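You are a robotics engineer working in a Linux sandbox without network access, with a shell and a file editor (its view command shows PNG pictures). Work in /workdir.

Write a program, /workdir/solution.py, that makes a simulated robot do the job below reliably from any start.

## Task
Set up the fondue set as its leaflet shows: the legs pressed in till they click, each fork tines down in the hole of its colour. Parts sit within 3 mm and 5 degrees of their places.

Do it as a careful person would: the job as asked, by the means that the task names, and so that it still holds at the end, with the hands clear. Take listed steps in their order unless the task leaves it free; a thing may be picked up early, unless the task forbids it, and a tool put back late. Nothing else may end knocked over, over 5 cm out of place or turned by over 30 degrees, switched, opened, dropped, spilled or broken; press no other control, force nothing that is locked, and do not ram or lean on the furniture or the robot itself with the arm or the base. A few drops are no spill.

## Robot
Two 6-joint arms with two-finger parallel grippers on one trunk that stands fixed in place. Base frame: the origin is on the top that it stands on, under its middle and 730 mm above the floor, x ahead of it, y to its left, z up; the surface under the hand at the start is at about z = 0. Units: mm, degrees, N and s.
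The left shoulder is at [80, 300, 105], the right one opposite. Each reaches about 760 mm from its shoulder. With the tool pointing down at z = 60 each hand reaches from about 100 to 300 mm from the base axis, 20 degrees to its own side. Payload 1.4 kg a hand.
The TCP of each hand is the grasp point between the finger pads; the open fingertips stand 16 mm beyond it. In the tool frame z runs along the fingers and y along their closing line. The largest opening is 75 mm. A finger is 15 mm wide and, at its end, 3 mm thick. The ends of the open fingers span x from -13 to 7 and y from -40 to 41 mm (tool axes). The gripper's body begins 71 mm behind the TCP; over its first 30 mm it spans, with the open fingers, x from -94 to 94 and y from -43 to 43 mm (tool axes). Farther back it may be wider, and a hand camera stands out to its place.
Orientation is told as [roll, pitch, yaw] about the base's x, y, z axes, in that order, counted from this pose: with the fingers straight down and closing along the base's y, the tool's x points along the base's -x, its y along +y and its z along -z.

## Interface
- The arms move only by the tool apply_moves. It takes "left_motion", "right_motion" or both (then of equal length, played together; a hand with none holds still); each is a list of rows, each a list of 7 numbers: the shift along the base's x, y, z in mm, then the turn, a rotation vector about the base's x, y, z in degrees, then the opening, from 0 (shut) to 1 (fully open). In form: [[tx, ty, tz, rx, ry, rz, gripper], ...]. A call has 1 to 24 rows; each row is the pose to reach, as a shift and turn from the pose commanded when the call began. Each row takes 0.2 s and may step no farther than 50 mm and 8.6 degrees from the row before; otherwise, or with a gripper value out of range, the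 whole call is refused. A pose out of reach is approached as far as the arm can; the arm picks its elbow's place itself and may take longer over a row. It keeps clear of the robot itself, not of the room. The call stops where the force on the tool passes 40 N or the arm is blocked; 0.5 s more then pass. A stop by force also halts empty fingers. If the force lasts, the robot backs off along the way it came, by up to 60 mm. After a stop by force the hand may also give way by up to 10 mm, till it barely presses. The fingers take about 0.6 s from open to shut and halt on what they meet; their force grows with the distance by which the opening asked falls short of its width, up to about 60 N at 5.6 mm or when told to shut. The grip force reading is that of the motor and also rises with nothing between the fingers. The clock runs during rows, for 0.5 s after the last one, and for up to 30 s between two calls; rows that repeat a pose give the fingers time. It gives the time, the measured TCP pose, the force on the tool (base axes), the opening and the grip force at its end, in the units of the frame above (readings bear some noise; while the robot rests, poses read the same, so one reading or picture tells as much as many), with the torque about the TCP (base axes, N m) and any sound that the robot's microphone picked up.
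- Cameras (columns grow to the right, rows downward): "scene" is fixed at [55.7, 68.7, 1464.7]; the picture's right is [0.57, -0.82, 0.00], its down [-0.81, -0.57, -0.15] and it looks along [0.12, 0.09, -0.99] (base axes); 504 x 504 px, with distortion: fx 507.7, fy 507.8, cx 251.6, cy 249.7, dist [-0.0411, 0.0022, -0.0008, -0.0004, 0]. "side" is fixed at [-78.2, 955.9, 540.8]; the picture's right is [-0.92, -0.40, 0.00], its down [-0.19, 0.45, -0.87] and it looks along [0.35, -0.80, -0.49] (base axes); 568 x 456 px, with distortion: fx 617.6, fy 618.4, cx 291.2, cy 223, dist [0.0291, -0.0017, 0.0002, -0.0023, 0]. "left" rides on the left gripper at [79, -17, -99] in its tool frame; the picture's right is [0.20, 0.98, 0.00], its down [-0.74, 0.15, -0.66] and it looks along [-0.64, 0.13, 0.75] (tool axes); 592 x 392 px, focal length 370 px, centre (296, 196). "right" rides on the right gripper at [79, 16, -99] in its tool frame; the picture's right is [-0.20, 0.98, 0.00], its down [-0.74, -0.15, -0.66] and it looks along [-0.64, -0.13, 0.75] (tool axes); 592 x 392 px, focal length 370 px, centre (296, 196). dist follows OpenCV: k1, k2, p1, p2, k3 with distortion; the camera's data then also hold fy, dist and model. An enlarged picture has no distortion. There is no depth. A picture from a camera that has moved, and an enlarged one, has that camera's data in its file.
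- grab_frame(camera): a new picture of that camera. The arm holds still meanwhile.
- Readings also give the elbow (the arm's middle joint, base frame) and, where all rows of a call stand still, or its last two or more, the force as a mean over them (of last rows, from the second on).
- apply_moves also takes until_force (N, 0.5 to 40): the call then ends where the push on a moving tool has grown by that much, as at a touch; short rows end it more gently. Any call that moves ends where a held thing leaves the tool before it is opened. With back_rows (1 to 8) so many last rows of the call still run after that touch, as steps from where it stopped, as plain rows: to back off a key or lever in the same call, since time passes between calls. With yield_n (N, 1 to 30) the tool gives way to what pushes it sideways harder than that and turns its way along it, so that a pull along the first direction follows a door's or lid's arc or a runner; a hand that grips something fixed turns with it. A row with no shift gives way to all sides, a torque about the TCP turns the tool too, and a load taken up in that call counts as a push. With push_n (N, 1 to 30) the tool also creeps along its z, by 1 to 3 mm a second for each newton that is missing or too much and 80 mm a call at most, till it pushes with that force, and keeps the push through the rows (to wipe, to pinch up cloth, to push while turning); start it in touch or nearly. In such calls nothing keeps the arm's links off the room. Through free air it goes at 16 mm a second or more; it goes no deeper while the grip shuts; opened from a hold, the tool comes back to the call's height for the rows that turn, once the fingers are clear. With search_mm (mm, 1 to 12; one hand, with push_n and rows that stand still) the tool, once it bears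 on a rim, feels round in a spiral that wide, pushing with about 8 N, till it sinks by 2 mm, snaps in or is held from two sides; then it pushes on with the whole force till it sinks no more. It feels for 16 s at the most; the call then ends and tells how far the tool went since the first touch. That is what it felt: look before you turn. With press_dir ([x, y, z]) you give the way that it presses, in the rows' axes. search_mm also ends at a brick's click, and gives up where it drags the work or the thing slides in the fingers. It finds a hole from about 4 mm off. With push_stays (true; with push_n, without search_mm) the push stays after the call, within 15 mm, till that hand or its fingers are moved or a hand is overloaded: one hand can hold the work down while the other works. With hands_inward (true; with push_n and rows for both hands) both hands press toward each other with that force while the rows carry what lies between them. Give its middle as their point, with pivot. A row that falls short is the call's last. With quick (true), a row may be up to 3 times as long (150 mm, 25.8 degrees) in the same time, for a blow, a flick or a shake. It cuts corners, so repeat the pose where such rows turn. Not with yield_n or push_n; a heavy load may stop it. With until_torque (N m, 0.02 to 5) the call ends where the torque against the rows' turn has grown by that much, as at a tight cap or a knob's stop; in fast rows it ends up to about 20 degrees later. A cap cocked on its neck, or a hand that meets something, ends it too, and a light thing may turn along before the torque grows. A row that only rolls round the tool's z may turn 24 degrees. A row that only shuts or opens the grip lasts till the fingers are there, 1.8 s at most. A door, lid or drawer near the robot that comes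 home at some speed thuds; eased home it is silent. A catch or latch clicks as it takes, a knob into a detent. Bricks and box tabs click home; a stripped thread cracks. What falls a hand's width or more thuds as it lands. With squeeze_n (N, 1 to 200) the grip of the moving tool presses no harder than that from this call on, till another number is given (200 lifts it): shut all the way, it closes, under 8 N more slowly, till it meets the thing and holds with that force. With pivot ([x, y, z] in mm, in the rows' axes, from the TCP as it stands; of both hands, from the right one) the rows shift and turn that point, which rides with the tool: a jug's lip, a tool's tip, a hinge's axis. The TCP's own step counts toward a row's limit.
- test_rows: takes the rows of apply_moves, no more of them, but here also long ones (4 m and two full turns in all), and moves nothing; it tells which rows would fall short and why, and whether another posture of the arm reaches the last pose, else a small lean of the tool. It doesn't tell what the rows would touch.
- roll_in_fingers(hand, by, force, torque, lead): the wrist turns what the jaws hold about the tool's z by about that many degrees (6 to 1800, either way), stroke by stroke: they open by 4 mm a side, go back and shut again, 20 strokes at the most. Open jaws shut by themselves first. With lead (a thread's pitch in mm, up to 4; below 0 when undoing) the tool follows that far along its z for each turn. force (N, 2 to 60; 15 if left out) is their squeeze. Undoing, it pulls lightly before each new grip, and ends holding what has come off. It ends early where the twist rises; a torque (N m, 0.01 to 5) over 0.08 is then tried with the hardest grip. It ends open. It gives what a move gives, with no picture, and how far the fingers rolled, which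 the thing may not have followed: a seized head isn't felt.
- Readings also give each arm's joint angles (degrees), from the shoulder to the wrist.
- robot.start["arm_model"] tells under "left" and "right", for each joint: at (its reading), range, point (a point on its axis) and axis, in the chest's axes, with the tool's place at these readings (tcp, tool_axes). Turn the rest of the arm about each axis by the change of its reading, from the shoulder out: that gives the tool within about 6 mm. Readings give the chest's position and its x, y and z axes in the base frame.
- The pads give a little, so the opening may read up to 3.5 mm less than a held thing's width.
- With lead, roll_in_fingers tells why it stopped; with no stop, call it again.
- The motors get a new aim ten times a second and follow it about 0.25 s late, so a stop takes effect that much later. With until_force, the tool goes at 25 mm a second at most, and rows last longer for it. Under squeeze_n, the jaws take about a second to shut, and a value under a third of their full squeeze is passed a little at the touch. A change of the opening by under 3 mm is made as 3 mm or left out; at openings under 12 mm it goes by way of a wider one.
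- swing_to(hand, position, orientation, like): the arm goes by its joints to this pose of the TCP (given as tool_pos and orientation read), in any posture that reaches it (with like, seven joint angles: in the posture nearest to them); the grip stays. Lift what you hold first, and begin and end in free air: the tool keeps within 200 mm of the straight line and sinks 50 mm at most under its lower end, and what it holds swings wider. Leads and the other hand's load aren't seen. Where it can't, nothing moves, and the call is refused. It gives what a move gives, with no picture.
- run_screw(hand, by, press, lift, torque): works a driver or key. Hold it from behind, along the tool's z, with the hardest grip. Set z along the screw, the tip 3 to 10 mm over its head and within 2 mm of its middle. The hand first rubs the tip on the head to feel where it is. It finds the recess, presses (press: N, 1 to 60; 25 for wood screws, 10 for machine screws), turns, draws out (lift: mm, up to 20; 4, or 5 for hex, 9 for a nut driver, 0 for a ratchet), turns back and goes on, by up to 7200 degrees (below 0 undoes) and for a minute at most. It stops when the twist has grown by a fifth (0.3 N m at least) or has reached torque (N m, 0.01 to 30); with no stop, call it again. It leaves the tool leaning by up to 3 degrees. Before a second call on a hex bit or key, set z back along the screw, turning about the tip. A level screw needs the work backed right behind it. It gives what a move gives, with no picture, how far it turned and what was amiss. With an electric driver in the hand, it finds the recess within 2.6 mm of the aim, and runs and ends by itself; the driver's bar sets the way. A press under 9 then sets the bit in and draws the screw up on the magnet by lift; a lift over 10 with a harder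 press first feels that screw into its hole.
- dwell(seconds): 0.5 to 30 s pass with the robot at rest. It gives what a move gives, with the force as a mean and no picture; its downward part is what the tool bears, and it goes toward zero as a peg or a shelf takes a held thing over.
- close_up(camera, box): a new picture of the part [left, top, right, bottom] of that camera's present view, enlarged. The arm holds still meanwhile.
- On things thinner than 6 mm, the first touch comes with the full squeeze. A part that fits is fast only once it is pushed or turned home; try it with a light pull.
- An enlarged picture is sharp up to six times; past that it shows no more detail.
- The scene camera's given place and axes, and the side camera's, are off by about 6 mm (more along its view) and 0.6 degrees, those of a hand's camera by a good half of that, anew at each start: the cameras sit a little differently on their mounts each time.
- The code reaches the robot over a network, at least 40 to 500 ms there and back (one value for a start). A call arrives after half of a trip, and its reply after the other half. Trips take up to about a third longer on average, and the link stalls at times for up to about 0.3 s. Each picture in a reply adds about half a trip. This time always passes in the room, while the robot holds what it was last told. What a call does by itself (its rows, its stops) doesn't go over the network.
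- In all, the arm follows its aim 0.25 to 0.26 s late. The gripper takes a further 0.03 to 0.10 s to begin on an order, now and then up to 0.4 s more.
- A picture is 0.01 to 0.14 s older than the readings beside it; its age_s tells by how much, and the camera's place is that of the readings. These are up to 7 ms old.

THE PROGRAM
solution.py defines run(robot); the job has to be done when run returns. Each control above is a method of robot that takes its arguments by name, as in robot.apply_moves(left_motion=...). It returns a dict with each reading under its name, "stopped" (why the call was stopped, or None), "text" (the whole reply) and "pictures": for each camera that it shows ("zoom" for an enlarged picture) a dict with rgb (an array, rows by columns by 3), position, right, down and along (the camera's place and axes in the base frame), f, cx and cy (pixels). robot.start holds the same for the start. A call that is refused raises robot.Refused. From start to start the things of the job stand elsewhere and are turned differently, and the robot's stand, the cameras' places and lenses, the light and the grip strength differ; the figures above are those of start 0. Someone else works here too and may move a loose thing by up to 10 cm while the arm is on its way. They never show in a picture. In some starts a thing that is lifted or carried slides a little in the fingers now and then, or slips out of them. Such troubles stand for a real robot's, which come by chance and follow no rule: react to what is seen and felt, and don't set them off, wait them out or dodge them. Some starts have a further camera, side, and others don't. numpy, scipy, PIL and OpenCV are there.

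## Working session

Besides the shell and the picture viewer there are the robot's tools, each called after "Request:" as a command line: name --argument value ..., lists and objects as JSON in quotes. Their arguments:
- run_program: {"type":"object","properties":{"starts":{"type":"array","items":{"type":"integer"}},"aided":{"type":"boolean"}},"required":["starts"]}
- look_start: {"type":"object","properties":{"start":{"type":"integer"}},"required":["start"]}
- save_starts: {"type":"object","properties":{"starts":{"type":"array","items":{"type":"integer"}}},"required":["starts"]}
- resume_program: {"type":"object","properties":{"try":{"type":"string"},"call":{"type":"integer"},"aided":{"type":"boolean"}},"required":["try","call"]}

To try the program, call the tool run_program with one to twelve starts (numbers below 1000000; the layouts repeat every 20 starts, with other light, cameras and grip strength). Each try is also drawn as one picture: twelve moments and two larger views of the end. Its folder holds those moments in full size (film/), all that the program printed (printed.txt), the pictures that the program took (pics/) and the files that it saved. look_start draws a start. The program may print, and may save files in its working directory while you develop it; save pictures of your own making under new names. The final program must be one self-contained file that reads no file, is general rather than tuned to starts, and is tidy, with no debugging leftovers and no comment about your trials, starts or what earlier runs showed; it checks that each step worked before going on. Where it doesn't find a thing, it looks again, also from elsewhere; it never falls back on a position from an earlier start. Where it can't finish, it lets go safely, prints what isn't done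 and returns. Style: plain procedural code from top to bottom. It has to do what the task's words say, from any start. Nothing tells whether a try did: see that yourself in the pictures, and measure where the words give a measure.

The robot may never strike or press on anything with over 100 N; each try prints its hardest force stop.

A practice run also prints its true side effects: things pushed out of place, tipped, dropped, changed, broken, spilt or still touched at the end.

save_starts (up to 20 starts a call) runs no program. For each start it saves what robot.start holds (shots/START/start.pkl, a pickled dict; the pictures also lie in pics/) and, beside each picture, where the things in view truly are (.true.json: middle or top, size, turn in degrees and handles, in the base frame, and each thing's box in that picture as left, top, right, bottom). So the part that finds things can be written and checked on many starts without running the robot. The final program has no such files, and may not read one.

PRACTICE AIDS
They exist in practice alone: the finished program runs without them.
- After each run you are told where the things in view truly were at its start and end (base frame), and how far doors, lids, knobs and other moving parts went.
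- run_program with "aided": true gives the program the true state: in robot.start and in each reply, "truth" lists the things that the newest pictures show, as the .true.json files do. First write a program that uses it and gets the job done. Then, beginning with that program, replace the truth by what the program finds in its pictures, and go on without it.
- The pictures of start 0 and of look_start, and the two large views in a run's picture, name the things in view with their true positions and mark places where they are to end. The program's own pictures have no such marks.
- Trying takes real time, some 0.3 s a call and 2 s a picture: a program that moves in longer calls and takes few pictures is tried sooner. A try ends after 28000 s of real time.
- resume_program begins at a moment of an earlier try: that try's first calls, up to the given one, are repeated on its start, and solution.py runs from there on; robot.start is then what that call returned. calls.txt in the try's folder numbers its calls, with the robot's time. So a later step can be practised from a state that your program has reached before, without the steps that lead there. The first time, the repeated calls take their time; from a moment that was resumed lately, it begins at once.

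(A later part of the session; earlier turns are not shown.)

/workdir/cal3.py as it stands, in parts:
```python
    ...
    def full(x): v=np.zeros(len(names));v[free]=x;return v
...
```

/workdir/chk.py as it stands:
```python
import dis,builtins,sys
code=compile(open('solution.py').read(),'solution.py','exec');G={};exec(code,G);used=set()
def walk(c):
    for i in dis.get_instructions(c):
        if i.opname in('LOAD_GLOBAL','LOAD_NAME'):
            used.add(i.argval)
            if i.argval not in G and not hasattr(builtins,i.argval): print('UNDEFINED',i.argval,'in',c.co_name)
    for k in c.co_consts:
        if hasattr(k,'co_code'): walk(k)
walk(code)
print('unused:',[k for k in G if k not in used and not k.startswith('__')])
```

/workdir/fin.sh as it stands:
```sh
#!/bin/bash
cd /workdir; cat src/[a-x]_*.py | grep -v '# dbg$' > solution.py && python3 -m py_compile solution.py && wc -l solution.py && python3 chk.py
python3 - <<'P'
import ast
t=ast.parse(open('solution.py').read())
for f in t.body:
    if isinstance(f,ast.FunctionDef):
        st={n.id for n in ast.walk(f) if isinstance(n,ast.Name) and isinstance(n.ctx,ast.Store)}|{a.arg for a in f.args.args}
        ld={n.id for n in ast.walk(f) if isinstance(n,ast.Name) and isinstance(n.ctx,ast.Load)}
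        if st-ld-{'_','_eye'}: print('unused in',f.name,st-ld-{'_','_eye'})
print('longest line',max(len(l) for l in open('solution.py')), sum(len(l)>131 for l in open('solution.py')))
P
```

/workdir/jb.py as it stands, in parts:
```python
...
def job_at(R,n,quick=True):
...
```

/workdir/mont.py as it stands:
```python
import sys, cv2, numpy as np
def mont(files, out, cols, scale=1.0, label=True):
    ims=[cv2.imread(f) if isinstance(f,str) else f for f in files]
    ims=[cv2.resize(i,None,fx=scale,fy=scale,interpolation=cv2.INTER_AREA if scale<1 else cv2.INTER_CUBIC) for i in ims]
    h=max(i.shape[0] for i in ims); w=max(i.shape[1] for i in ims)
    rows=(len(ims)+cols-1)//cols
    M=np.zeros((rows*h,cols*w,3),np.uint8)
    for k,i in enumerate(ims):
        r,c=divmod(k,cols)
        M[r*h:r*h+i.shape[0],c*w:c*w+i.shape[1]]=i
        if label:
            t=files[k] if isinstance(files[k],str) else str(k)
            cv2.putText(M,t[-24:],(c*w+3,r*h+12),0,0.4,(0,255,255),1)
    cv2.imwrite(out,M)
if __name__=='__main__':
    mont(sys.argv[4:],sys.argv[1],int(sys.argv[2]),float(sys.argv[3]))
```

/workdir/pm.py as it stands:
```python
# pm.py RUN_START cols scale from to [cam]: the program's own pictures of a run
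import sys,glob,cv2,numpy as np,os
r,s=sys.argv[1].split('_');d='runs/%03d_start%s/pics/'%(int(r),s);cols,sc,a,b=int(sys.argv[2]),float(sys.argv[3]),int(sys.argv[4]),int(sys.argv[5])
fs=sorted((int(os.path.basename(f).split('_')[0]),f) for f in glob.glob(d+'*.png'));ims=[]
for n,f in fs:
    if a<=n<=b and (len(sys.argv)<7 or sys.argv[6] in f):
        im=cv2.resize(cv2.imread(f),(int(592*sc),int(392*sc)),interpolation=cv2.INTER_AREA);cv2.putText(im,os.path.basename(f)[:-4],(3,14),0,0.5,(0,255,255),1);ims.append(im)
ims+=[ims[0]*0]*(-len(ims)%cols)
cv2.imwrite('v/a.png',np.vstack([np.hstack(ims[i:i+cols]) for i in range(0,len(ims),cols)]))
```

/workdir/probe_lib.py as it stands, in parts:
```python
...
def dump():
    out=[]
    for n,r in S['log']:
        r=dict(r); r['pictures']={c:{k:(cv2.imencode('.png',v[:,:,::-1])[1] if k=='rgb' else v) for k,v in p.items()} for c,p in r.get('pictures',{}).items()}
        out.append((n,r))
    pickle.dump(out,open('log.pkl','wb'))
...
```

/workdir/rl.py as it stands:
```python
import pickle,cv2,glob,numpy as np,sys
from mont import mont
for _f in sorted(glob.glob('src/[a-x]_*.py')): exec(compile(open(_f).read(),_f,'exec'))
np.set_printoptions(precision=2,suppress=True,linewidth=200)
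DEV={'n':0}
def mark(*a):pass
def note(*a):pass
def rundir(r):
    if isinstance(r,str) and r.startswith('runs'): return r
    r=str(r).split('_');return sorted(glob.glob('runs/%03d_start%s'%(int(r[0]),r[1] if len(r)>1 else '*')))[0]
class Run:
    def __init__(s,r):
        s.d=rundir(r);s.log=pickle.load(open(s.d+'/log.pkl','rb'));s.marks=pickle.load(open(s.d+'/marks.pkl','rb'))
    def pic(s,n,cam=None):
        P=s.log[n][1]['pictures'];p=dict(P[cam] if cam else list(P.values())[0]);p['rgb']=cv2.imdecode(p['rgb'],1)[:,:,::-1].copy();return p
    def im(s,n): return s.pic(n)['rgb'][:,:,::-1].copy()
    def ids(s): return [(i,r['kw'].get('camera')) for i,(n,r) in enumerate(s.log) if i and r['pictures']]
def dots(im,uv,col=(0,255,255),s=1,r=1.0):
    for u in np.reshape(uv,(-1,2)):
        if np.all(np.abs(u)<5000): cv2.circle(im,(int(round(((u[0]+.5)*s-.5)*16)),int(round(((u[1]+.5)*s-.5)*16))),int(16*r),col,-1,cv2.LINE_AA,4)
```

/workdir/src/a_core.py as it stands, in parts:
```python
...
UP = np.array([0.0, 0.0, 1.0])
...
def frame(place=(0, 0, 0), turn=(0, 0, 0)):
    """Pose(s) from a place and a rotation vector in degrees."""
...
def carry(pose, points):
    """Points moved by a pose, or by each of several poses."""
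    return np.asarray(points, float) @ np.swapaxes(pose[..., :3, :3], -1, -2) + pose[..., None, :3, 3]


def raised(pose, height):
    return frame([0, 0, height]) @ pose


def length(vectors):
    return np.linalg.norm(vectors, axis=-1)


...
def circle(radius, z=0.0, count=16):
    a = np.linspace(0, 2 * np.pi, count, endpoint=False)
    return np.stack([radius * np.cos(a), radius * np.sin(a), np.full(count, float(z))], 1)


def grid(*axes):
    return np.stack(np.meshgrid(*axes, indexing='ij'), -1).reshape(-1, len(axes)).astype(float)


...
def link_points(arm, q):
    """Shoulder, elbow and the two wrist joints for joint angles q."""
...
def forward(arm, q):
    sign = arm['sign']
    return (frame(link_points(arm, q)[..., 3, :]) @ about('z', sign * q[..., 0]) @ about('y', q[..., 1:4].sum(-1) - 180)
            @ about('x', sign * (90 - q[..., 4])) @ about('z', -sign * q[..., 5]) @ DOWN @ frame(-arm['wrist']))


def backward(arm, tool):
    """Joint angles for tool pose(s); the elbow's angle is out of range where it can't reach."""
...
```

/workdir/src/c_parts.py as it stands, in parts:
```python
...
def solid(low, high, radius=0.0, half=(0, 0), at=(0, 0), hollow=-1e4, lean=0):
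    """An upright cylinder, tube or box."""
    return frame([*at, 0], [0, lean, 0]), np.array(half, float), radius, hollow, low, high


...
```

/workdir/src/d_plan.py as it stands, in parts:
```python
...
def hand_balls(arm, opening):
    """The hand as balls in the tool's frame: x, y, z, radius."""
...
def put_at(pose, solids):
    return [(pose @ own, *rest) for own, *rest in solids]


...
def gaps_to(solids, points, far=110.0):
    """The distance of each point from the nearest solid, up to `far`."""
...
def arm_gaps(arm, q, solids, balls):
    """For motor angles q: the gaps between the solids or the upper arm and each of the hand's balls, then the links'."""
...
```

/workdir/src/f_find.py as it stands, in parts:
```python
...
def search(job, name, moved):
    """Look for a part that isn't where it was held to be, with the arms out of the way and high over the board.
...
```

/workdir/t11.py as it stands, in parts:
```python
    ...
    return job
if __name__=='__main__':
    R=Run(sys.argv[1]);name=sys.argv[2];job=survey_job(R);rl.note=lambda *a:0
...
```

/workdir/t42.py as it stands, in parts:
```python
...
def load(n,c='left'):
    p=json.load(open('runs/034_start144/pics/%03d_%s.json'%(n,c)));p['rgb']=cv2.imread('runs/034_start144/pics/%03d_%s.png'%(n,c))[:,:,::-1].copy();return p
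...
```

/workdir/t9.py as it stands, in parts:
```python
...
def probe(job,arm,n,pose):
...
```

```bash
cd /workdir && cat > t43.py <<'P'
from rl import *
import re,collections
from jb import job_at
out=pickle.load(open('runs/037_start144/probe.pkl','rb'))
print(collections.Counter(re.sub(r'[\d.]+','#',re.sub(r'row [\d, ]+','row ',o[3]))[:130] for o in out).most_common(12))
R=Run('35_144')
import io,contextlib
with contextlib.redirect_stdout(io.StringIO()): job=job_at(R,105)
arm=dict(job['arms'][0],fit=np.zeros(18))
B=hand_balls(arm,60)
S={'trunk':[solid(0,75,48),solid(0,900,28)],'foot':put_at(frame(arm['foot']),[solid(0,135,42)])}
rows=[]
for q,tool,gap,r in out:
    body='body' in r;ok='every' in r
    if not(body or ok):continue
    hand=carry(tool,B[:,:3])
    g=[(gaps_to(S[k],hand)-B[:,3]).min() for k in S]
    own=arm_gaps(arm,q[None],[],B)[0,:len(B)].min()
    rows.append((body,*g,own,*tool[:3,3],*q,r))
for r in rows:
    if r[0]:print(np.round(r[1:-1]),r[-1][27:110])
pickle.dump(rows,open('body.pkl','wb'))
print(len(rows))
P
python t43.py | head -70
```

```text
[('every row is in reach', 274), ('left hand would fall short: row (row : joint # at its end (# is at the shoulder); short by # mm and # degrees; another posture of ', 264), ('left hand would fall short: row (row : joint # at its end (# is at the shoulder); short by # mm and # degrees; no clear posture re', 75), ("left hand would fall short: row (row : the arm would meet the robot's body; short by # mm and # degrees; no clear posture reaches ", 75), ("left hand would fall short: row (row : the arm would meet the robot's body; short by # mm and # degrees; another posture of the ar", 12)]
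[ 75.  26.  27.  85. 145.  20.  53. -30. 153.  48.  52. -58.]  row 7 (row 7: the arm would meet the robot's body; short by 11.0 mm and 0.0 degree
[  1.  75.  75. -28. 113.  24. 111.  -2. 130.  55.  72. -56.]  row 5, 6, 7 (row 5: the arm would meet the robot's body; short by 51.0 mm and 22.0
[ 75.   8.   5.  37. 157.  29.  64. -52. 161.  58.  76.  91.]  row 6, 7 (row 6: the arm would meet the robot's body; short by 49.0 mm and 0.0 deg
[ 74.  27.  11.  39. 177.  29.  94. -31. 148.  64.  71. -88.]  row 7 (row 7: the arm would meet the robot's body; short by 47.0 mm and 0.0 degree
[ 75.  30.  12. -28. 191.  17. 144.   3. 134.  60.  98. -16.]  row 4, 5, 6, 7 (row 4: the arm would meet the robot's body; short by 49.0 mm and 2
[ 44.  16.   7. 141. 163.  18.  83. -10. 142.  50. 107. -18.]  row 7 (row 7: the arm would meet the robot's body; short by 22.0 mm and 0.0 degree
[ 75.  47.  33. 166. 203.  35.  69. -19. 144.  62.  98. -71.]  row 7 (row 7: the arm would meet the robot's body; short by 4.0 mm and 0.0 degrees
[ 60.  36.  29. -25. 172.  17. 111. -44. 158.  50.  93.  84.]  row 7 (row 7: the arm would meet the robot's body; short by 37.0 mm and 0.0 degree
[ 45.  41.  27.   8. 176.  52.  84. -26. 144.  60.  73.  24.]  row 7 (row 7: the arm would meet the robot's body; short by 35.0 mm and 0.0 degree
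[ 33.  75.  75. -16. 112.  28. 138.   1. 133.  58. 107. -71.]  row 4, 5, 6, 7 (row 4: the arm would meet the robot's body; short by 37.0 mm and 2
[ 75.  33.  18.  12. 156.  53. 145. -33. 149.  62. 107. -78.]  row 7 (row 7: the arm would meet the robot's body; short by 11.0 mm and 0.0 degree
[ 75.  34.  21. -14. 173.  40. 138. -40. 151.  54. 118.  61.]  row 7 (row 7: the arm would meet the robot's body; short by 6.0 mm and 0.0 degrees
[ 75.   5.   1. 184. 188. 135.  61. -51. 137.  57. 112.  12.]  row 7 (row 7: the arm would meet the robot's body; short by 6.0 mm and 0.0 degrees
[ 75.   9.   2. 150. 212.  24.  17. -48. 157.  58.  56. -70.]  row 6, 7 (row 6: the arm would meet the robot's body; short by 10.0 mm and 0.0 deg
[ 75.  17.   2.  63. 159.  53. 118. -46. 151.  64.  99. -87.]  row 7 (row 7: the arm would meet the robot's body; short by 52.0 mm and 0.0 degree
[  56.   44.   34.   95.  120.   33.   97.  -37.  153.   50.   95. -105.]  row 7 (row 7: the arm would meet the robot's body; short by 15.0 mm and 0.0 degree
[ 75.  17.   6. 161. 218.  31.  53. -43. 153.  58. 114.  68.]  row 7 (row 7: the arm would meet the robot's body; short by 46.0 mm and 0.0 degree
[  1.  75.  75.  36.  91.  67. 112.  -8. 127.  61.  97. -55.]  row 5, 6, 7 (row 5: the arm would meet the robot's body; short by 15.0 mm and 9.0 
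[ 42.  42.  26.   3. 166.  39. 111. -29. 145.  58. 101.  62.]  row 7 (row 7: the arm would meet the robot's body; short by 30.0 mm and 0.0 degree
[ 62.  17.   2. -17. 213.  33. 109. -31. 149.  60.  85.  43.]  row 6, 7 (row 6: the arm would meet the robot's body; short by 14.0 mm and 0.0 deg
[ 75.  24.  10. 131. 192.  62.  32. -33. 143.  65.  82.  47.]  row 7 (row 7: the arm would meet the robot's body; short by 15.0 mm and 0.0 degree
[  6.  75.  75.  64.  69.  35.  73.  -2. 130.  49.  77.  39.]  row 7 (row 7: the arm would meet the robot's body; short by 23.0 mm and 0.0 degree
[ 75.  42.  29. 121. 178.  61.  60. -26. 138.  66.  75. -55.]  row 7 (row 7: the arm would meet the robot's body; short by 11.0 mm and 0.0 degree
[ 75.  13.   3.  13. 204.  20. 133. -30. 151.  58.  91. -39.]  row 6, 7 (row 6: the arm would meet the robot's body; short by 32.0 mm and 0.0 deg
[  1.  75.  75. -28. 101.  40. 109.  -5. 128.  64.  98. 104.]  row 5, 6, 7 (row 5: the arm would meet the robot's body; short by 11.0 mm and 2.0 
[ 75.  25.   9. -10. 192.  39. 129. -42. 150.  57. 105.  47.]  row 7 (row 7: the arm would meet the robot's body; short by 38.0 mm and 0.0 degree
[ 48.  40.  26.  25. 163.  35. 127. -24. 145.  60. 122.  66.]  row 7 (row 7: the arm would meet the robot's body; short by 28.0 mm and 0.0 degree
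[ 75.  21.   6.  39. 168.  57. 116. -45. 148.  64.  89. -71.]  row 7 (row 7: the arm would meet the robot's body; short by 29.0 mm and 0.0 degree
[  2.  16.   3. -13. 170.  20. 108.  -5. 137.  57.  74. -22.]  row 6, 7 (row 6: the arm would meet the robot's body; short by 41.0 mm and 0.0 deg
[ 75.  39.  26. 109. 159.  33.  49. -35. 151.  56.  85.  75.]  row 7 (row 7: the arm would meet the robot's body; short by 33.0 mm and 0.0 degree
[ 14.  75.  75. -15. 108.  58. 117. -17. 134.  52. 107.  42.]  row 5, 6, 7 (row 5: the arm would meet the robot's body; short by 19.0 mm and 3.0 
[ 51.  35.  21.  29. 182.  30.  82. -17. 143.  61.  84.  41.]  row 7 (row 7: the arm would meet the robot's body; short by 47.0 mm and 0.0 degree
[ 67.  39.  31. 120. 157.  22.  98. -31. 154.  58. 132. 109.]  row 7 (row 7: the arm would meet the robot's body; short by 34.0 mm and 0.0 degree
[ 36.  75.  75. -19. 129.  53. 131.  -0. 125.  66.  97. -42.]  row 4, 5, 6, 7 (row 4: the arm would meet the robot's body; short by 20.0 mm and 1
[ 75.   9.   3. 114. 163.  98.  96. -50. 144.  61. 122.  36.]  row 7 (row 7: the arm would meet the robot's body; short by 9.0 mm and 0.0 degrees
[ 75.  27.  21.  96. 166.  15.  64. -39. 155.  52.  95.  68.]  row 6, 7 (row 6: the arm would meet the robot's body; short by 18.0 mm and 0.0 deg
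[  35.   71.   70.  149.   92.   22.   88.  -24.  153.   36.  105. -112.]  row 7 (row 7: the arm would meet the robot's body; short by 20.0 mm and 0.0 degree
[ 75.  11.   2. 175. 234.  34.  33. -13. 138.  60.  86. -24.]  row 7 (row 7: the arm would meet the robot's body; short by 19.0 mm and 0.0 degree
[ 75.  17.   6. 109. 176.  71.  37. -43. 146.  69.  80.  75.]  row 7 (row 7: the arm would meet the robot's body; short by 24.0 mm and 0.0 degree
[ 42.  59.  46.  67. 116.  42. 117. -29. 150.  51. 106. -87.]  row 7 (row 7: the arm would meet the robot's body; short by 4.0 mm and 0.0 degrees
[ 11.  51.  35. -12. 144.  31. 126.   1. 129.  60. 106.  14.]  row 4, 5, 6, 7 (row 4: the arm would meet the robot's body; short by 15.0 mm and 5
[   5.   75.   70.   43.   83.   39.   96.  -20.  141.   53.   78. -113.]  row 7 (row 7: the arm would meet the robot's body; short by 20.0 mm and 0.0 degree
[  5.  75.  75. -20.  93.  27. 113. -25. 148.  33. 104.  52.]  row 6, 7 (row 6: the arm would meet the robot's body; short by 19.0 mm and 0.0 deg
[ 48.  24.   6.  78. 165.  69. 111. -26. 140.  64. 108. -21.]  row 7 (row 7: the arm would meet the robot's body; short by 18.0 mm and 0.0 degree
[ 74.  31.  16. -14. 177.  40. 107. -38. 149.  60.  64. -84.]  row 7 (row 7: the arm would meet the robot's body; short by 27.0 mm and 0.0 degree
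[ 75.  47.  40. 130. 144.  27.  53. -46. 158.  43.  63. -69.]  row 7 (row 7: the arm would meet the robot's body; short by 16.0 mm and 0.0 degree
[  3.  65.  53. -27.  93.  48.  97. -26. 146.  34.  59. -43.]  row 7 (row 7: the arm would meet the robot's body; short by 53.0 mm and 0.0 degree
[ 73.  28.  13.  73. 172.  34. 108. -29. 147.  64.  93. -78.]  row 7 (row 7: the arm would meet the robot's body; short by 39.0 mm and 0.0 degree
[ 75.  21.  14. -28. 190.  28.  99. -46. 157.  56.  81.  78.]  row 6, 7 (row 6: the arm would meet the robot's body; short by 19.0 mm and 0.0 deg
[ 18.   6.   1. -10. 142.  77. 105. -29. 137.  56.  77. -17.]  row 7 (row 7: the arm would meet the robot's body; short by 6.0 mm and 0.0 degrees
[ 75.  24.  18. 169. 224.  20.  65. -27. 151.  63. 128.  98.]  row 6, 7 (row 6: the arm would meet the robot's body; short by 4.0 mm and 0.0 degr
[  75.   13.   13.  199.  196.   19.   61.  -49.  163.   47.  101. -113.]  row 5, 6, 7 (row 5: the arm would meet the robot's body; short by 3.0 mm and 3.0 d
[  5.  75.  75.  32.  85.  51. 109. -21. 139.  51. 119.  86.]  row 7 (row 7: the arm would meet the robot's body; short by 11.0 mm and 0.0 degree
[ 75.   8.   3. 108. 118.  94.  55. -33. 138.  53.  61. -27.]  row 7 (row 7: the arm would meet the robot's body; short by 3.0 mm and 0.0 degrees
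[ 64.  38.  22.  35. 146.  46.  85. -43. 151.  57.  92.  86.]  row 7 (row 7: the arm would meet the robot's body; short by 24.0 mm and 0.0 degree
[ 75.  13.   9.  78. 166.  16.  64. -60. 163.  52.  62. -62.]  row 6, 7 (row 6: the arm would meet the robot's body; short by 25.0 mm and 0.0 deg
[ 75.  19.   5. 155. 203.  39.  38. -47. 152.  58.  70. -69.]  row 7 (row 7: the arm would meet the robot's body; short by 51.0 mm and 0.0 degree
[ 75.  15.   5. 113. 179.  33.  91. -47. 155.  65. 123. 105.]  row 6, 7 (row 6: the arm would meet the robot's body; short by 23.0 mm and 0.0 deg
[  5.  75.  75. 122.  74.  31.  90.  -9. 137.  47.  96. -81.]  row 7 (row 7: the arm would meet the robot's body; short by 6.0 mm and 0.0 degrees
[ 75.   6.   7. 200. 246.  58.  32. -46. 149.  53.  91. -33.]  row 7 (row 7: the arm would meet the robot's body; short by 14.0 mm and 0.0 degree
[ 34.  20.   1.  12. 155.  80.  98. -24. 133.  64.  76. -18.]  row 7 (row 7: the arm would meet the robot's body; short by 4.0 mm and 0.0 degrees
[ 15.  13.   6.  57. 143.  32. 108. -15. 140.  54. 101. -19.]  row 7 (row 7: the arm would meet the robot's body; short by 16.0 mm and 0.0 degree
[ 75.  10.   4. 131. 136.  84.  63. -31. 136.  55.  84.  -7.]  row 7 (row 7: the arm would meet the robot's body; short by 3.0 mm and 0.0 degrees
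[ 32.  55.  42.  14. 147.  29.  86. -27. 148.  48.  80.  39.]  row 7 (row 7: the arm would meet the robot's body; short by 21.0 mm and 0.0 degree
[ 75.  26.  13.  81. 169.  55.  68. -39. 146.  62.  68. -59.]  row 7 (row 7: the arm would meet the robot's body; short by 21.0 mm and 0.0 degree
[ 64.  46.  35.  91. 149.  19.  85. -29. 149.  53. 110.  77.]  row 7 (row 7: the arm would meet the robot's body; short by 32.0 mm and 0.0 degree
[ 60.  71.  57.  74. 154.  29.  69.  -2. 133.  63.  86.  39.]  row 7 (row 7: the arm would meet the robot's body; short by 37.0 mm and 0.0 degree
[ 47.  60.  48.  51. 152.  18.  76.  -6. 139.  59.  87.  55.]  row 6, 7 (row 6: the arm would meet the robot's body; short by 4.0 mm and 0.0 degr
[ 27.  57.  45. 101. 133.  31. 100. -28. 150.  47. 102. -52.]  row 7 (row 7: the arm would meet the robot's body; short by 13.0 mm and 0.0 degree
```

```bash
cd /workdir && cat > t44.py <<'P'
from rl import *
import matplotlib;matplotlib.use('Agg');import matplotlib.pyplot as plt
rows=pickle.load(open('body.pkl','rb'))
A=np.array([r[:-1] for r in rows],float);y=A[:,0]>0
names='body trunk foot own x y z q0 q1 q2 q3 q4 q5'.split()
fig,ax=plt.subplots(2,3,figsize=(14,8))
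for a,(i,j) in zip(ax.ravel(),[(9,3),(9,2),(1,3),(6,3),(6,9),(12,3)]):
    a.scatter(A[~y,i],A[~y,j],c='g',s=8);a.scatter(A[y,i],A[y,j],c='r',s=12);a.set_xlabel(names[i]);a.set_ylabel(names[j])
plt.tight_layout();plt.savefig('v/a.png',dpi=75)
P
python t44.py 2>&1 | tail -2
```

```text
    ^^^^^^^^^^^^^^^^^
ModuleNotFoundError: No module named 'matplotlib'
```

View /workdir/v/a.png

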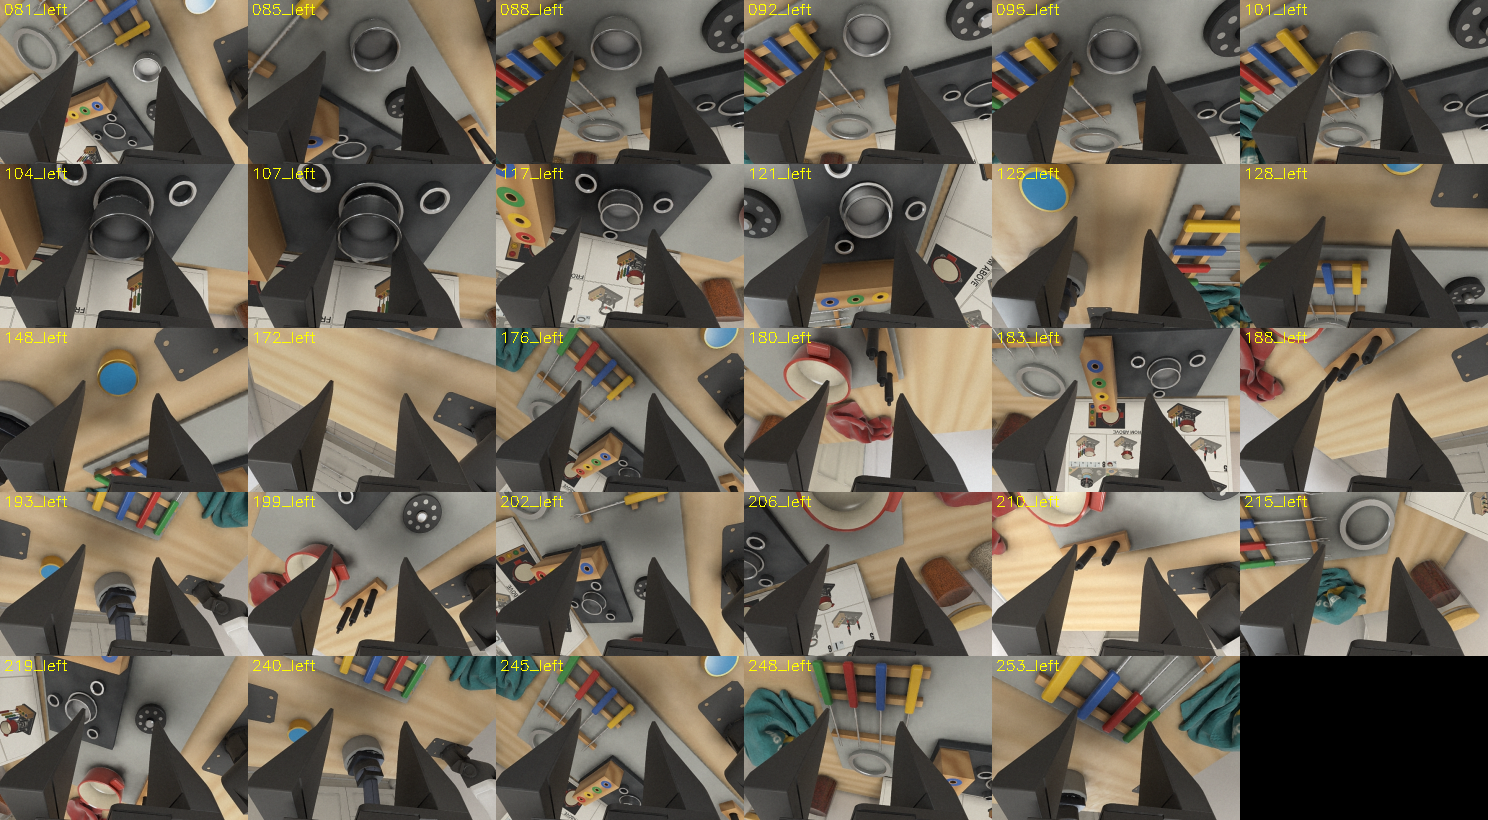

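```bash
cd /workdir && cat > t44.py <<'P'
from rl import *
rows=pickle.load(open('body.pkl','rb'))
A=np.array([r[:-1] for r in rows],float);y=A[:,0]>0
names='body trunk foot own x y z q0 q1 q2 q3 q4 q5'.split()
def sc(a,b,y,t):
    im=np.full((330,400,3),255,np.uint8)
    for u,v,k in zip(a,b,y): cv2.circle(im,(int(20+360*(u-a.min())/np.ptp(a)),int(310-280*(v-b.min())/np.ptp(b))),3,(0,0,255) if k else (0,160,0),-1)
    cv2.putText(im,'%s x %.0f..%.0f y %.0f..%.0f'%(t,a.min(),a.max(),b.min(),b.max()),(5,15),0,0.5,(0,0,0),1);return im
if __name__=='__main__':
  ims=[sc(A[:,i],A[:,j],y,names[i]+'/'+names[j]) for i,j in [(9,3),(9,2),(1,3),(6,3),(6,9),(8,9)]]
  cv2.imwrite('v/a.png',np.vstack([np.hstack(ims[:3]),np.hstack(ims[3:])]))
P
python t44.py 2>&1 | tail -2
```

```text
(no output)
```

View /workdir/v/a.png

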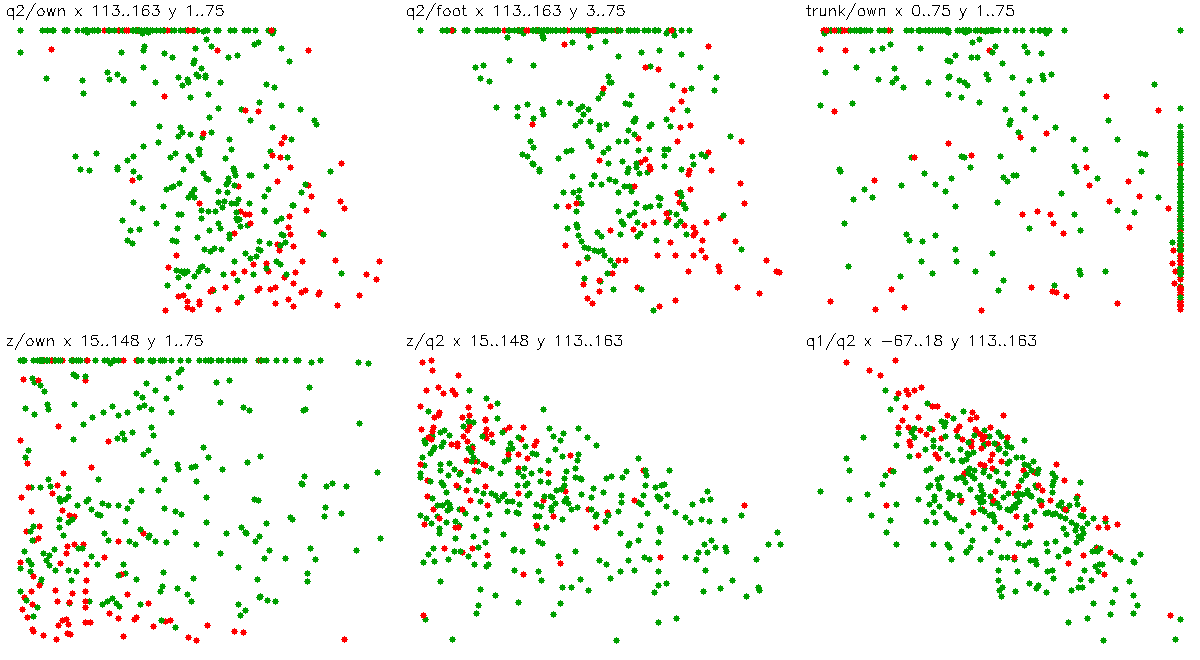

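```bash
cd /workdir && cat > t45.py <<'P'
from rl import *
import re,io,contextlib
from jb import job_at
out=pickle.load(open('runs/037_start144/probe.pkl','rb'))
R=Run('35_144')
with contextlib.redirect_stdout(io.StringIO()): job=job_at(R,105)
arm=dict(job['arms'][0],fit=np.zeros(18))
ok=np.array([o[1] for o in out if 'every' in o[3]]);bd=[]
for q,tool,gap,r in out:
    m=re.search(r'\(row (\d): the arm would meet.*short by ([\d.]+) mm and 0.0',r)
    if m and m[1] in '67' and float(m[2])<48: bd.append(raised(tool,float(m[2])+(50 if m[1]=='6' else 0)))
bd=np.array(bd);print(len(ok),len(bd))
P=grid(range(-120,141,10),range(-60,61,10),range(-200,21,10))
def dist(tools,kind):
    q=backward(arm,tools);J=link_points(arm,q);h=carry(tools,P)
    if kind=='upper': a,b=J[:,0:1],J[:,1:2]
    elif kind=='fore': a,b=J[:,1:2],J[:,2:3]
    elif kind=='foot': a=np.tile(arm['foot'],(len(q),1,1));b=a+UP*100
    else: a=np.zeros((len(q),1,3));b=a+UP*900
    u,r=b-a,h-a;s=np.clip((r*u).sum(-1)/(u**2).sum(-1),0,1)
    return length(r-s[...,None]*u)
left=np.ones(len(bd),bool)
for it in range(6):
  best=[]
  for kind in ('upper','foot','trunk','fore'):
    a,b=dist(ok,kind),dist(bd,kind);rad=a.min(0)
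    sc=(np.exp(-np.maximum(b[left]-rad,0)/5)).sum(0);i=sc.argmax();best.append((sc[i],kind,P[i],rad[i],b[:,i]-rad[i]))
  s=max(best,key=lambda b:b[0]);print(s[:4],(left&(s[4]<5)).sum());left&=s[4]>=5
print(left.sum())
P
python t45.py
```

```text
274 72
(np.float64(52.76505871383498), 'fore', array([ -40.,    0., -180.]), np.float64(59.69539223705848)) 65
(np.float64(6.437462003319728), 'fore', array([ -50.,    0., -170.]), np.float64(67.31832898699882)) 7
(np.float64(0.0), 'upper', array([-120.,  -60., -200.]), np.float64(99.43608549083864)) 0
(np.float64(0.0), 'upper', array([-120.,  -60., -200.]), np.float64(99.43608549083864)) 0
(np.float64(0.0), 'upper', array([-120.,  -60., -200.]), np.float64(99.43608549083864)) 0
(np.float64(0.0), 'upper', array([-120.,  -60., -200.]), np.float64(99.43608549083864)) 0
0
```

```bash
cd /workdir && sed -i "s/for kind in ('upper','foot','trunk','fore'):/for kind in ('upper','foot','trunk'):/; s/sc=(np.exp(-np.maximum(b\[left\]-rad,0)\/5)).sum(0);/rad=np.sort(a,0)[1];sc=(np.exp(-np.abs(b[left]-rad)\/4)).sum(0)-0.3*(np.exp(-np.abs(a-rad)\/4)).sum(0);/" t45.py && cat >> t45.py <<'P'
q=backward(arm,bd);print(np.c_[bd[:,:3,3],q].round()[np.argsort(q[:,2])][::2])
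P
python t45.py
```

```text
274 72
(np.float64(9.102488618566237), 'upper', array([-40.,   0., -70.]), np.float64(119.34245255061698)) 20
(np.float64(6.666490051227872), 'upper', array([  90.,  -30., -120.]), np.float64(54.18881927338448)) 10
(np.float64(3.2181961629753006), 'upper', array([30., 60., 10.]), np.float64(69.58678994277388)) 7
(np.float64(2.565091109937363), 'foot', array([-60., -10., -20.]), np.float64(144.07160309464294)) 4
(np.float64(2.4173985209058415), 'upper', array([-10., -40.,   0.]), np.float64(98.90133007000723)) 4
(np.float64(1.7241885183485213), 'upper', array([120., -30., -70.]), np.float64(31.034111991333727)) 4
23
[[  75.   88.   32.   78.   14.  116.   65.   81.    6.]
 [ -13.  170.  111.  108.  -11.  120.   79.   74.  -22.]
 [  74.  154.   66.   69.   -5.  127.   73.   86.   39.]
 [  12.  155.   84.   98.  -25.  132.   65.   76.  -18.]
 [ -20.   93.   96.  113.  -28.  134.   50.  104.   52.]
 [  29.  182.   77.   82.  -20.  134.   73.   84.   41.]
 [ -17.  213.   97.  109.  -33.  135.   75.   85.   43.]
 [ 131.  136.   87.   63.  -31.  135.   55.   84.   -7.]
 [ 184.  188.  141.   61.  -50.  136.   59.  112.   12.]
 [  40.  167.   77.   90.  -29.  136.   68.   94.   46.]
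 [   8.  176.   87.   84.  -28.  137.   69.   73.   24.]
 [   3.  130.   51.  123.  -17.  137.   53.  107.    4.]
 [  32.   85.   62.  109.  -22.  137.   53.  119.   86.]
 [  39.  177.   76.   94.  -33.  138.   76.   71.  -88.]
 [   3.  166.   69.  111.  -30.  138.   65.  101.   62.]
 [ 113.  159.   92.   41.  -36.  139.   75.   80.   97.]
 [  25.  163.   63.  127.  -26.  140.   67.  122.   66.]
 [ 124.  131.  100.   38.  -34.  140.   71.   70.  112.]
 [ 169.  224.   74.   65.  -30.  140.   77.  128.   98.]
 [  81.  169.   76.   68.  -39.  141.   67.   68.  -59.]
 [  39.  168.   86.  116.  -45.  141.   70.   89.  -71.]
 [ -10.  192.   77.  129.  -42.  141.   66.  105.   47.]
 [ 130.  107.  100.   79.  -41.  142.   43.   97.  -15.]
 [ 161.  218.   77.   53.  -44.  143.   68.  114.   68.]
 [ -11.  209.   48.  122.  -29.  143.   66.   74.  -54.]
 [  95.  139.   24.   51.  -13.  143.   55.   78.   65.]
 [ 150.  212.   84.   17.  -48.  144.   71.   56.  -70.]
 [  14.  147.   50.   86.  -29.  144.   54.   80.   39.]
 [  35.  146.   70.   85.  -43.  145.   63.   92.   86.]
 [ 200.  246.   72.   32.  -46.  146.   56.   91.  -33.]
 [ 101.  133.   44.  100.  -29.  147.   50.  102.  -52.]
 [  58.  106.   31.  109.  -24.  147.   53.   97. -112.]
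 [  67.  116.   46.  117.  -30.  149.   52.  106.  -87.]
 [ -25.  172.   54.  111.  -46.  150.   59.   93.   84.]
 [  95.  120.   48.   97.  -38.  150.   54.   95. -105.]
 [ 130.  144.   43.   53.  -47.  154.   48.   63.  -69.]]
```

```bash
cd /workdir && cat > t46.py <<'P'
from t44 import *
import io,contextlib
from jb import job_at
R=Run('35_144')
with contextlib.redirect_stdout(io.StringIO()): job=job_at(R,105)
arm=dict(job['arms'][0],fit=np.zeros(18))
q=A[:,7:13];T=forward(arm,q);J=link_points(arm,q)
far=A[:,1]>20
cam=carry(T,[arm['camera'][:3,3]])[:,0];w=carry(T,[[-44,0,-100]])[:,0]
def rz(p):return length((p-arm['foot'])[:,:2]),p[:,2]
ims=[sc(*(v[far] for v in rz(p)),y[far],t) for p,t in ((T[:,:3,3],'tcp r/z'),(cam,'cam r/z'),(w,'body r/z'),(J[:,3],'wrist r/z'))]
ims+=[sc(q[far,5],q[far,2],y[far],'roll/q2'),sc(q[far,5],rz(w)[0][far],y[far],'roll/body r')]
cv2.imwrite('v/a.png',np.vstack([np.hstack(ims[:3]),np.hstack(ims[3:])]))
P
python t46.py 2>&1 | tail -2
```

```text
(no output)
```

View /workdir/v/a.png

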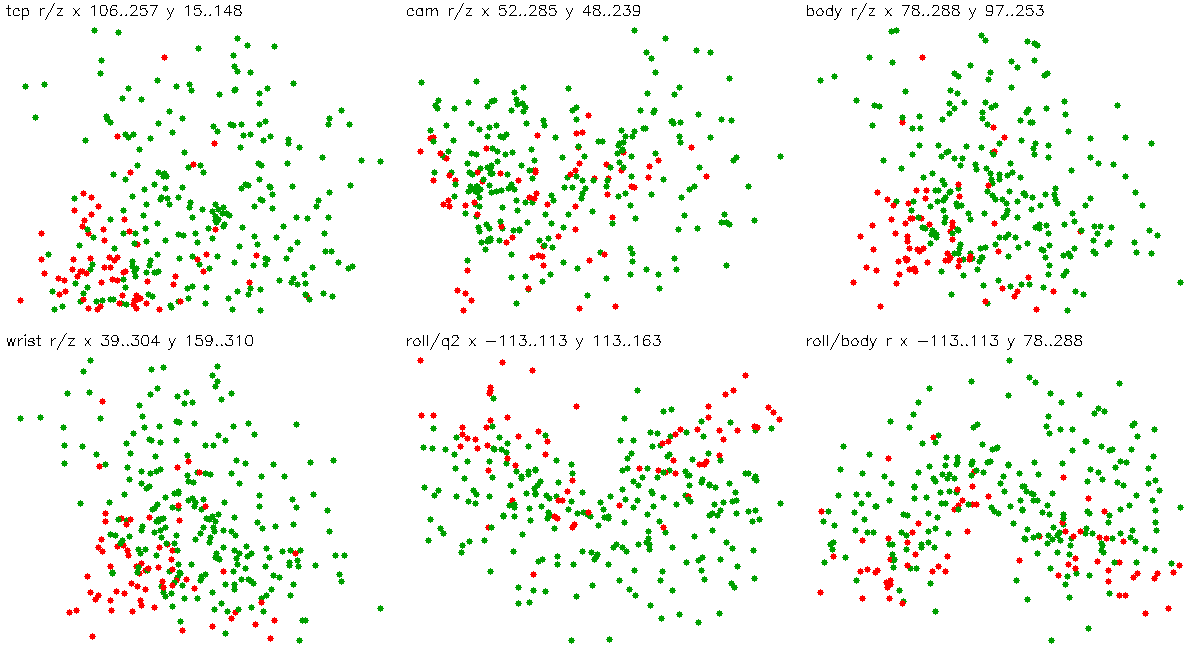

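```bash
cd /workdir && cat > t47.py <<'P'
from t44 import *
import io,contextlib
from jb import job_at
R=Run('35_144')
with contextlib.redirect_stdout(io.StringIO()): job=job_at(R,105)
arm=dict(job['arms'][0],fit=np.zeros(18))
q=A[:,7:13];T=forward(arm,q);far=A[:,1]>20
res=[]
for op in (0,60,75):
  B=hand_balls(arm,op);H=carry(T,B[:,:3])
  for hx,hy,h in product((26,36,46,56),(80,100,120),(6,30,50,70,90,110)):
    g=(gaps_to(put_at(frame(arm['foot']),[solid(0,h,half=(hx,hy))]),H)-B[:,3]).min(1)
    for m in range(0,50,3):
      for m2 in (0,4,8,12):
        p=(g<m)|(A[:,3]<m2);res.append(((p!=y)[far].sum(),(y&~p)[far].sum(),op,hx,hy,h,m,m2))
for r in sorted(res)[:12]:print([int(v) for v in r])
print(y[far].sum(),far.sum())
P
python t47.py 2>&1 | tail -14
```

```text
[17, 8, 75, 26, 80, 50, 24, 8]
[17, 12, 60, 46, 120, 50, 0, 8]
[17, 12, 75, 26, 100, 30, 21, 8]
[17, 13, 75, 26, 100, 50, 9, 8]
[18, 10, 60, 36, 100, 50, 12, 8]
[18, 10, 75, 26, 100, 50, 12, 8]
[18, 11, 60, 26, 100, 50, 15, 8]
[18, 11, 75, 26, 80, 50, 21, 8]
[18, 11, 75, 36, 100, 50, 9, 8]
[18, 12, 60, 36, 120, 50, 3, 8]
[18, 13, 60, 26, 100, 30, 24, 8]
[18, 13, 60, 36, 120, 50, 0, 8]
68 297
```

```bash
cd /workdir && ./fin.sh >/dev/null; cat runs/034_start150/printed.txt; ls runs/034_start150/pics/*.png | xargs -n1 basename | sed 's/.png//' | tr '\n' ' ' | cut -c1-900; python pm.py 34_150 6 0.42 100 260 left
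```

```text
tin: the fingers didn't shut on the tin
The fondue set is set up.
000_left 000_right 000_scene 000_side 005_zoom 006_zoom 007_zoom 008_zoom 009_zoom 010_zoom 011_zoom 012_zoom 013_zoom 014_zoom 020_right 025_right 029_right 036_left 040_left 046_left 049_left 054_left 058_left 062_left 067_left 071_left 078_left 083_left 086_left 090_left 093_left 096_left 102_left 106_left 109_left 114_right 119_right 129_left 132_left 136_left 139_left 142_left 146_left 151_left 154_left 158_left 168_left 171_left 174_left 178_left 181_left 184_left 188_left 191_left 198_left 202_left 205_left 208_left 211_left 215_left 220_left 223_left 226_left 235_left 238_left 242_left 246_left 249_left 252_left 258_left 262_left 276_left 279_left 282_left 285_left 291_left 295_left 305_left 308_left 311_left 314_left 319_left 324_left 338_left 342_left 345_left 348_left 351_left 357_left 360_left 364_left 372_left 375_left 378_left 382_left 385_left 388_left 393_left 396_left 39
```

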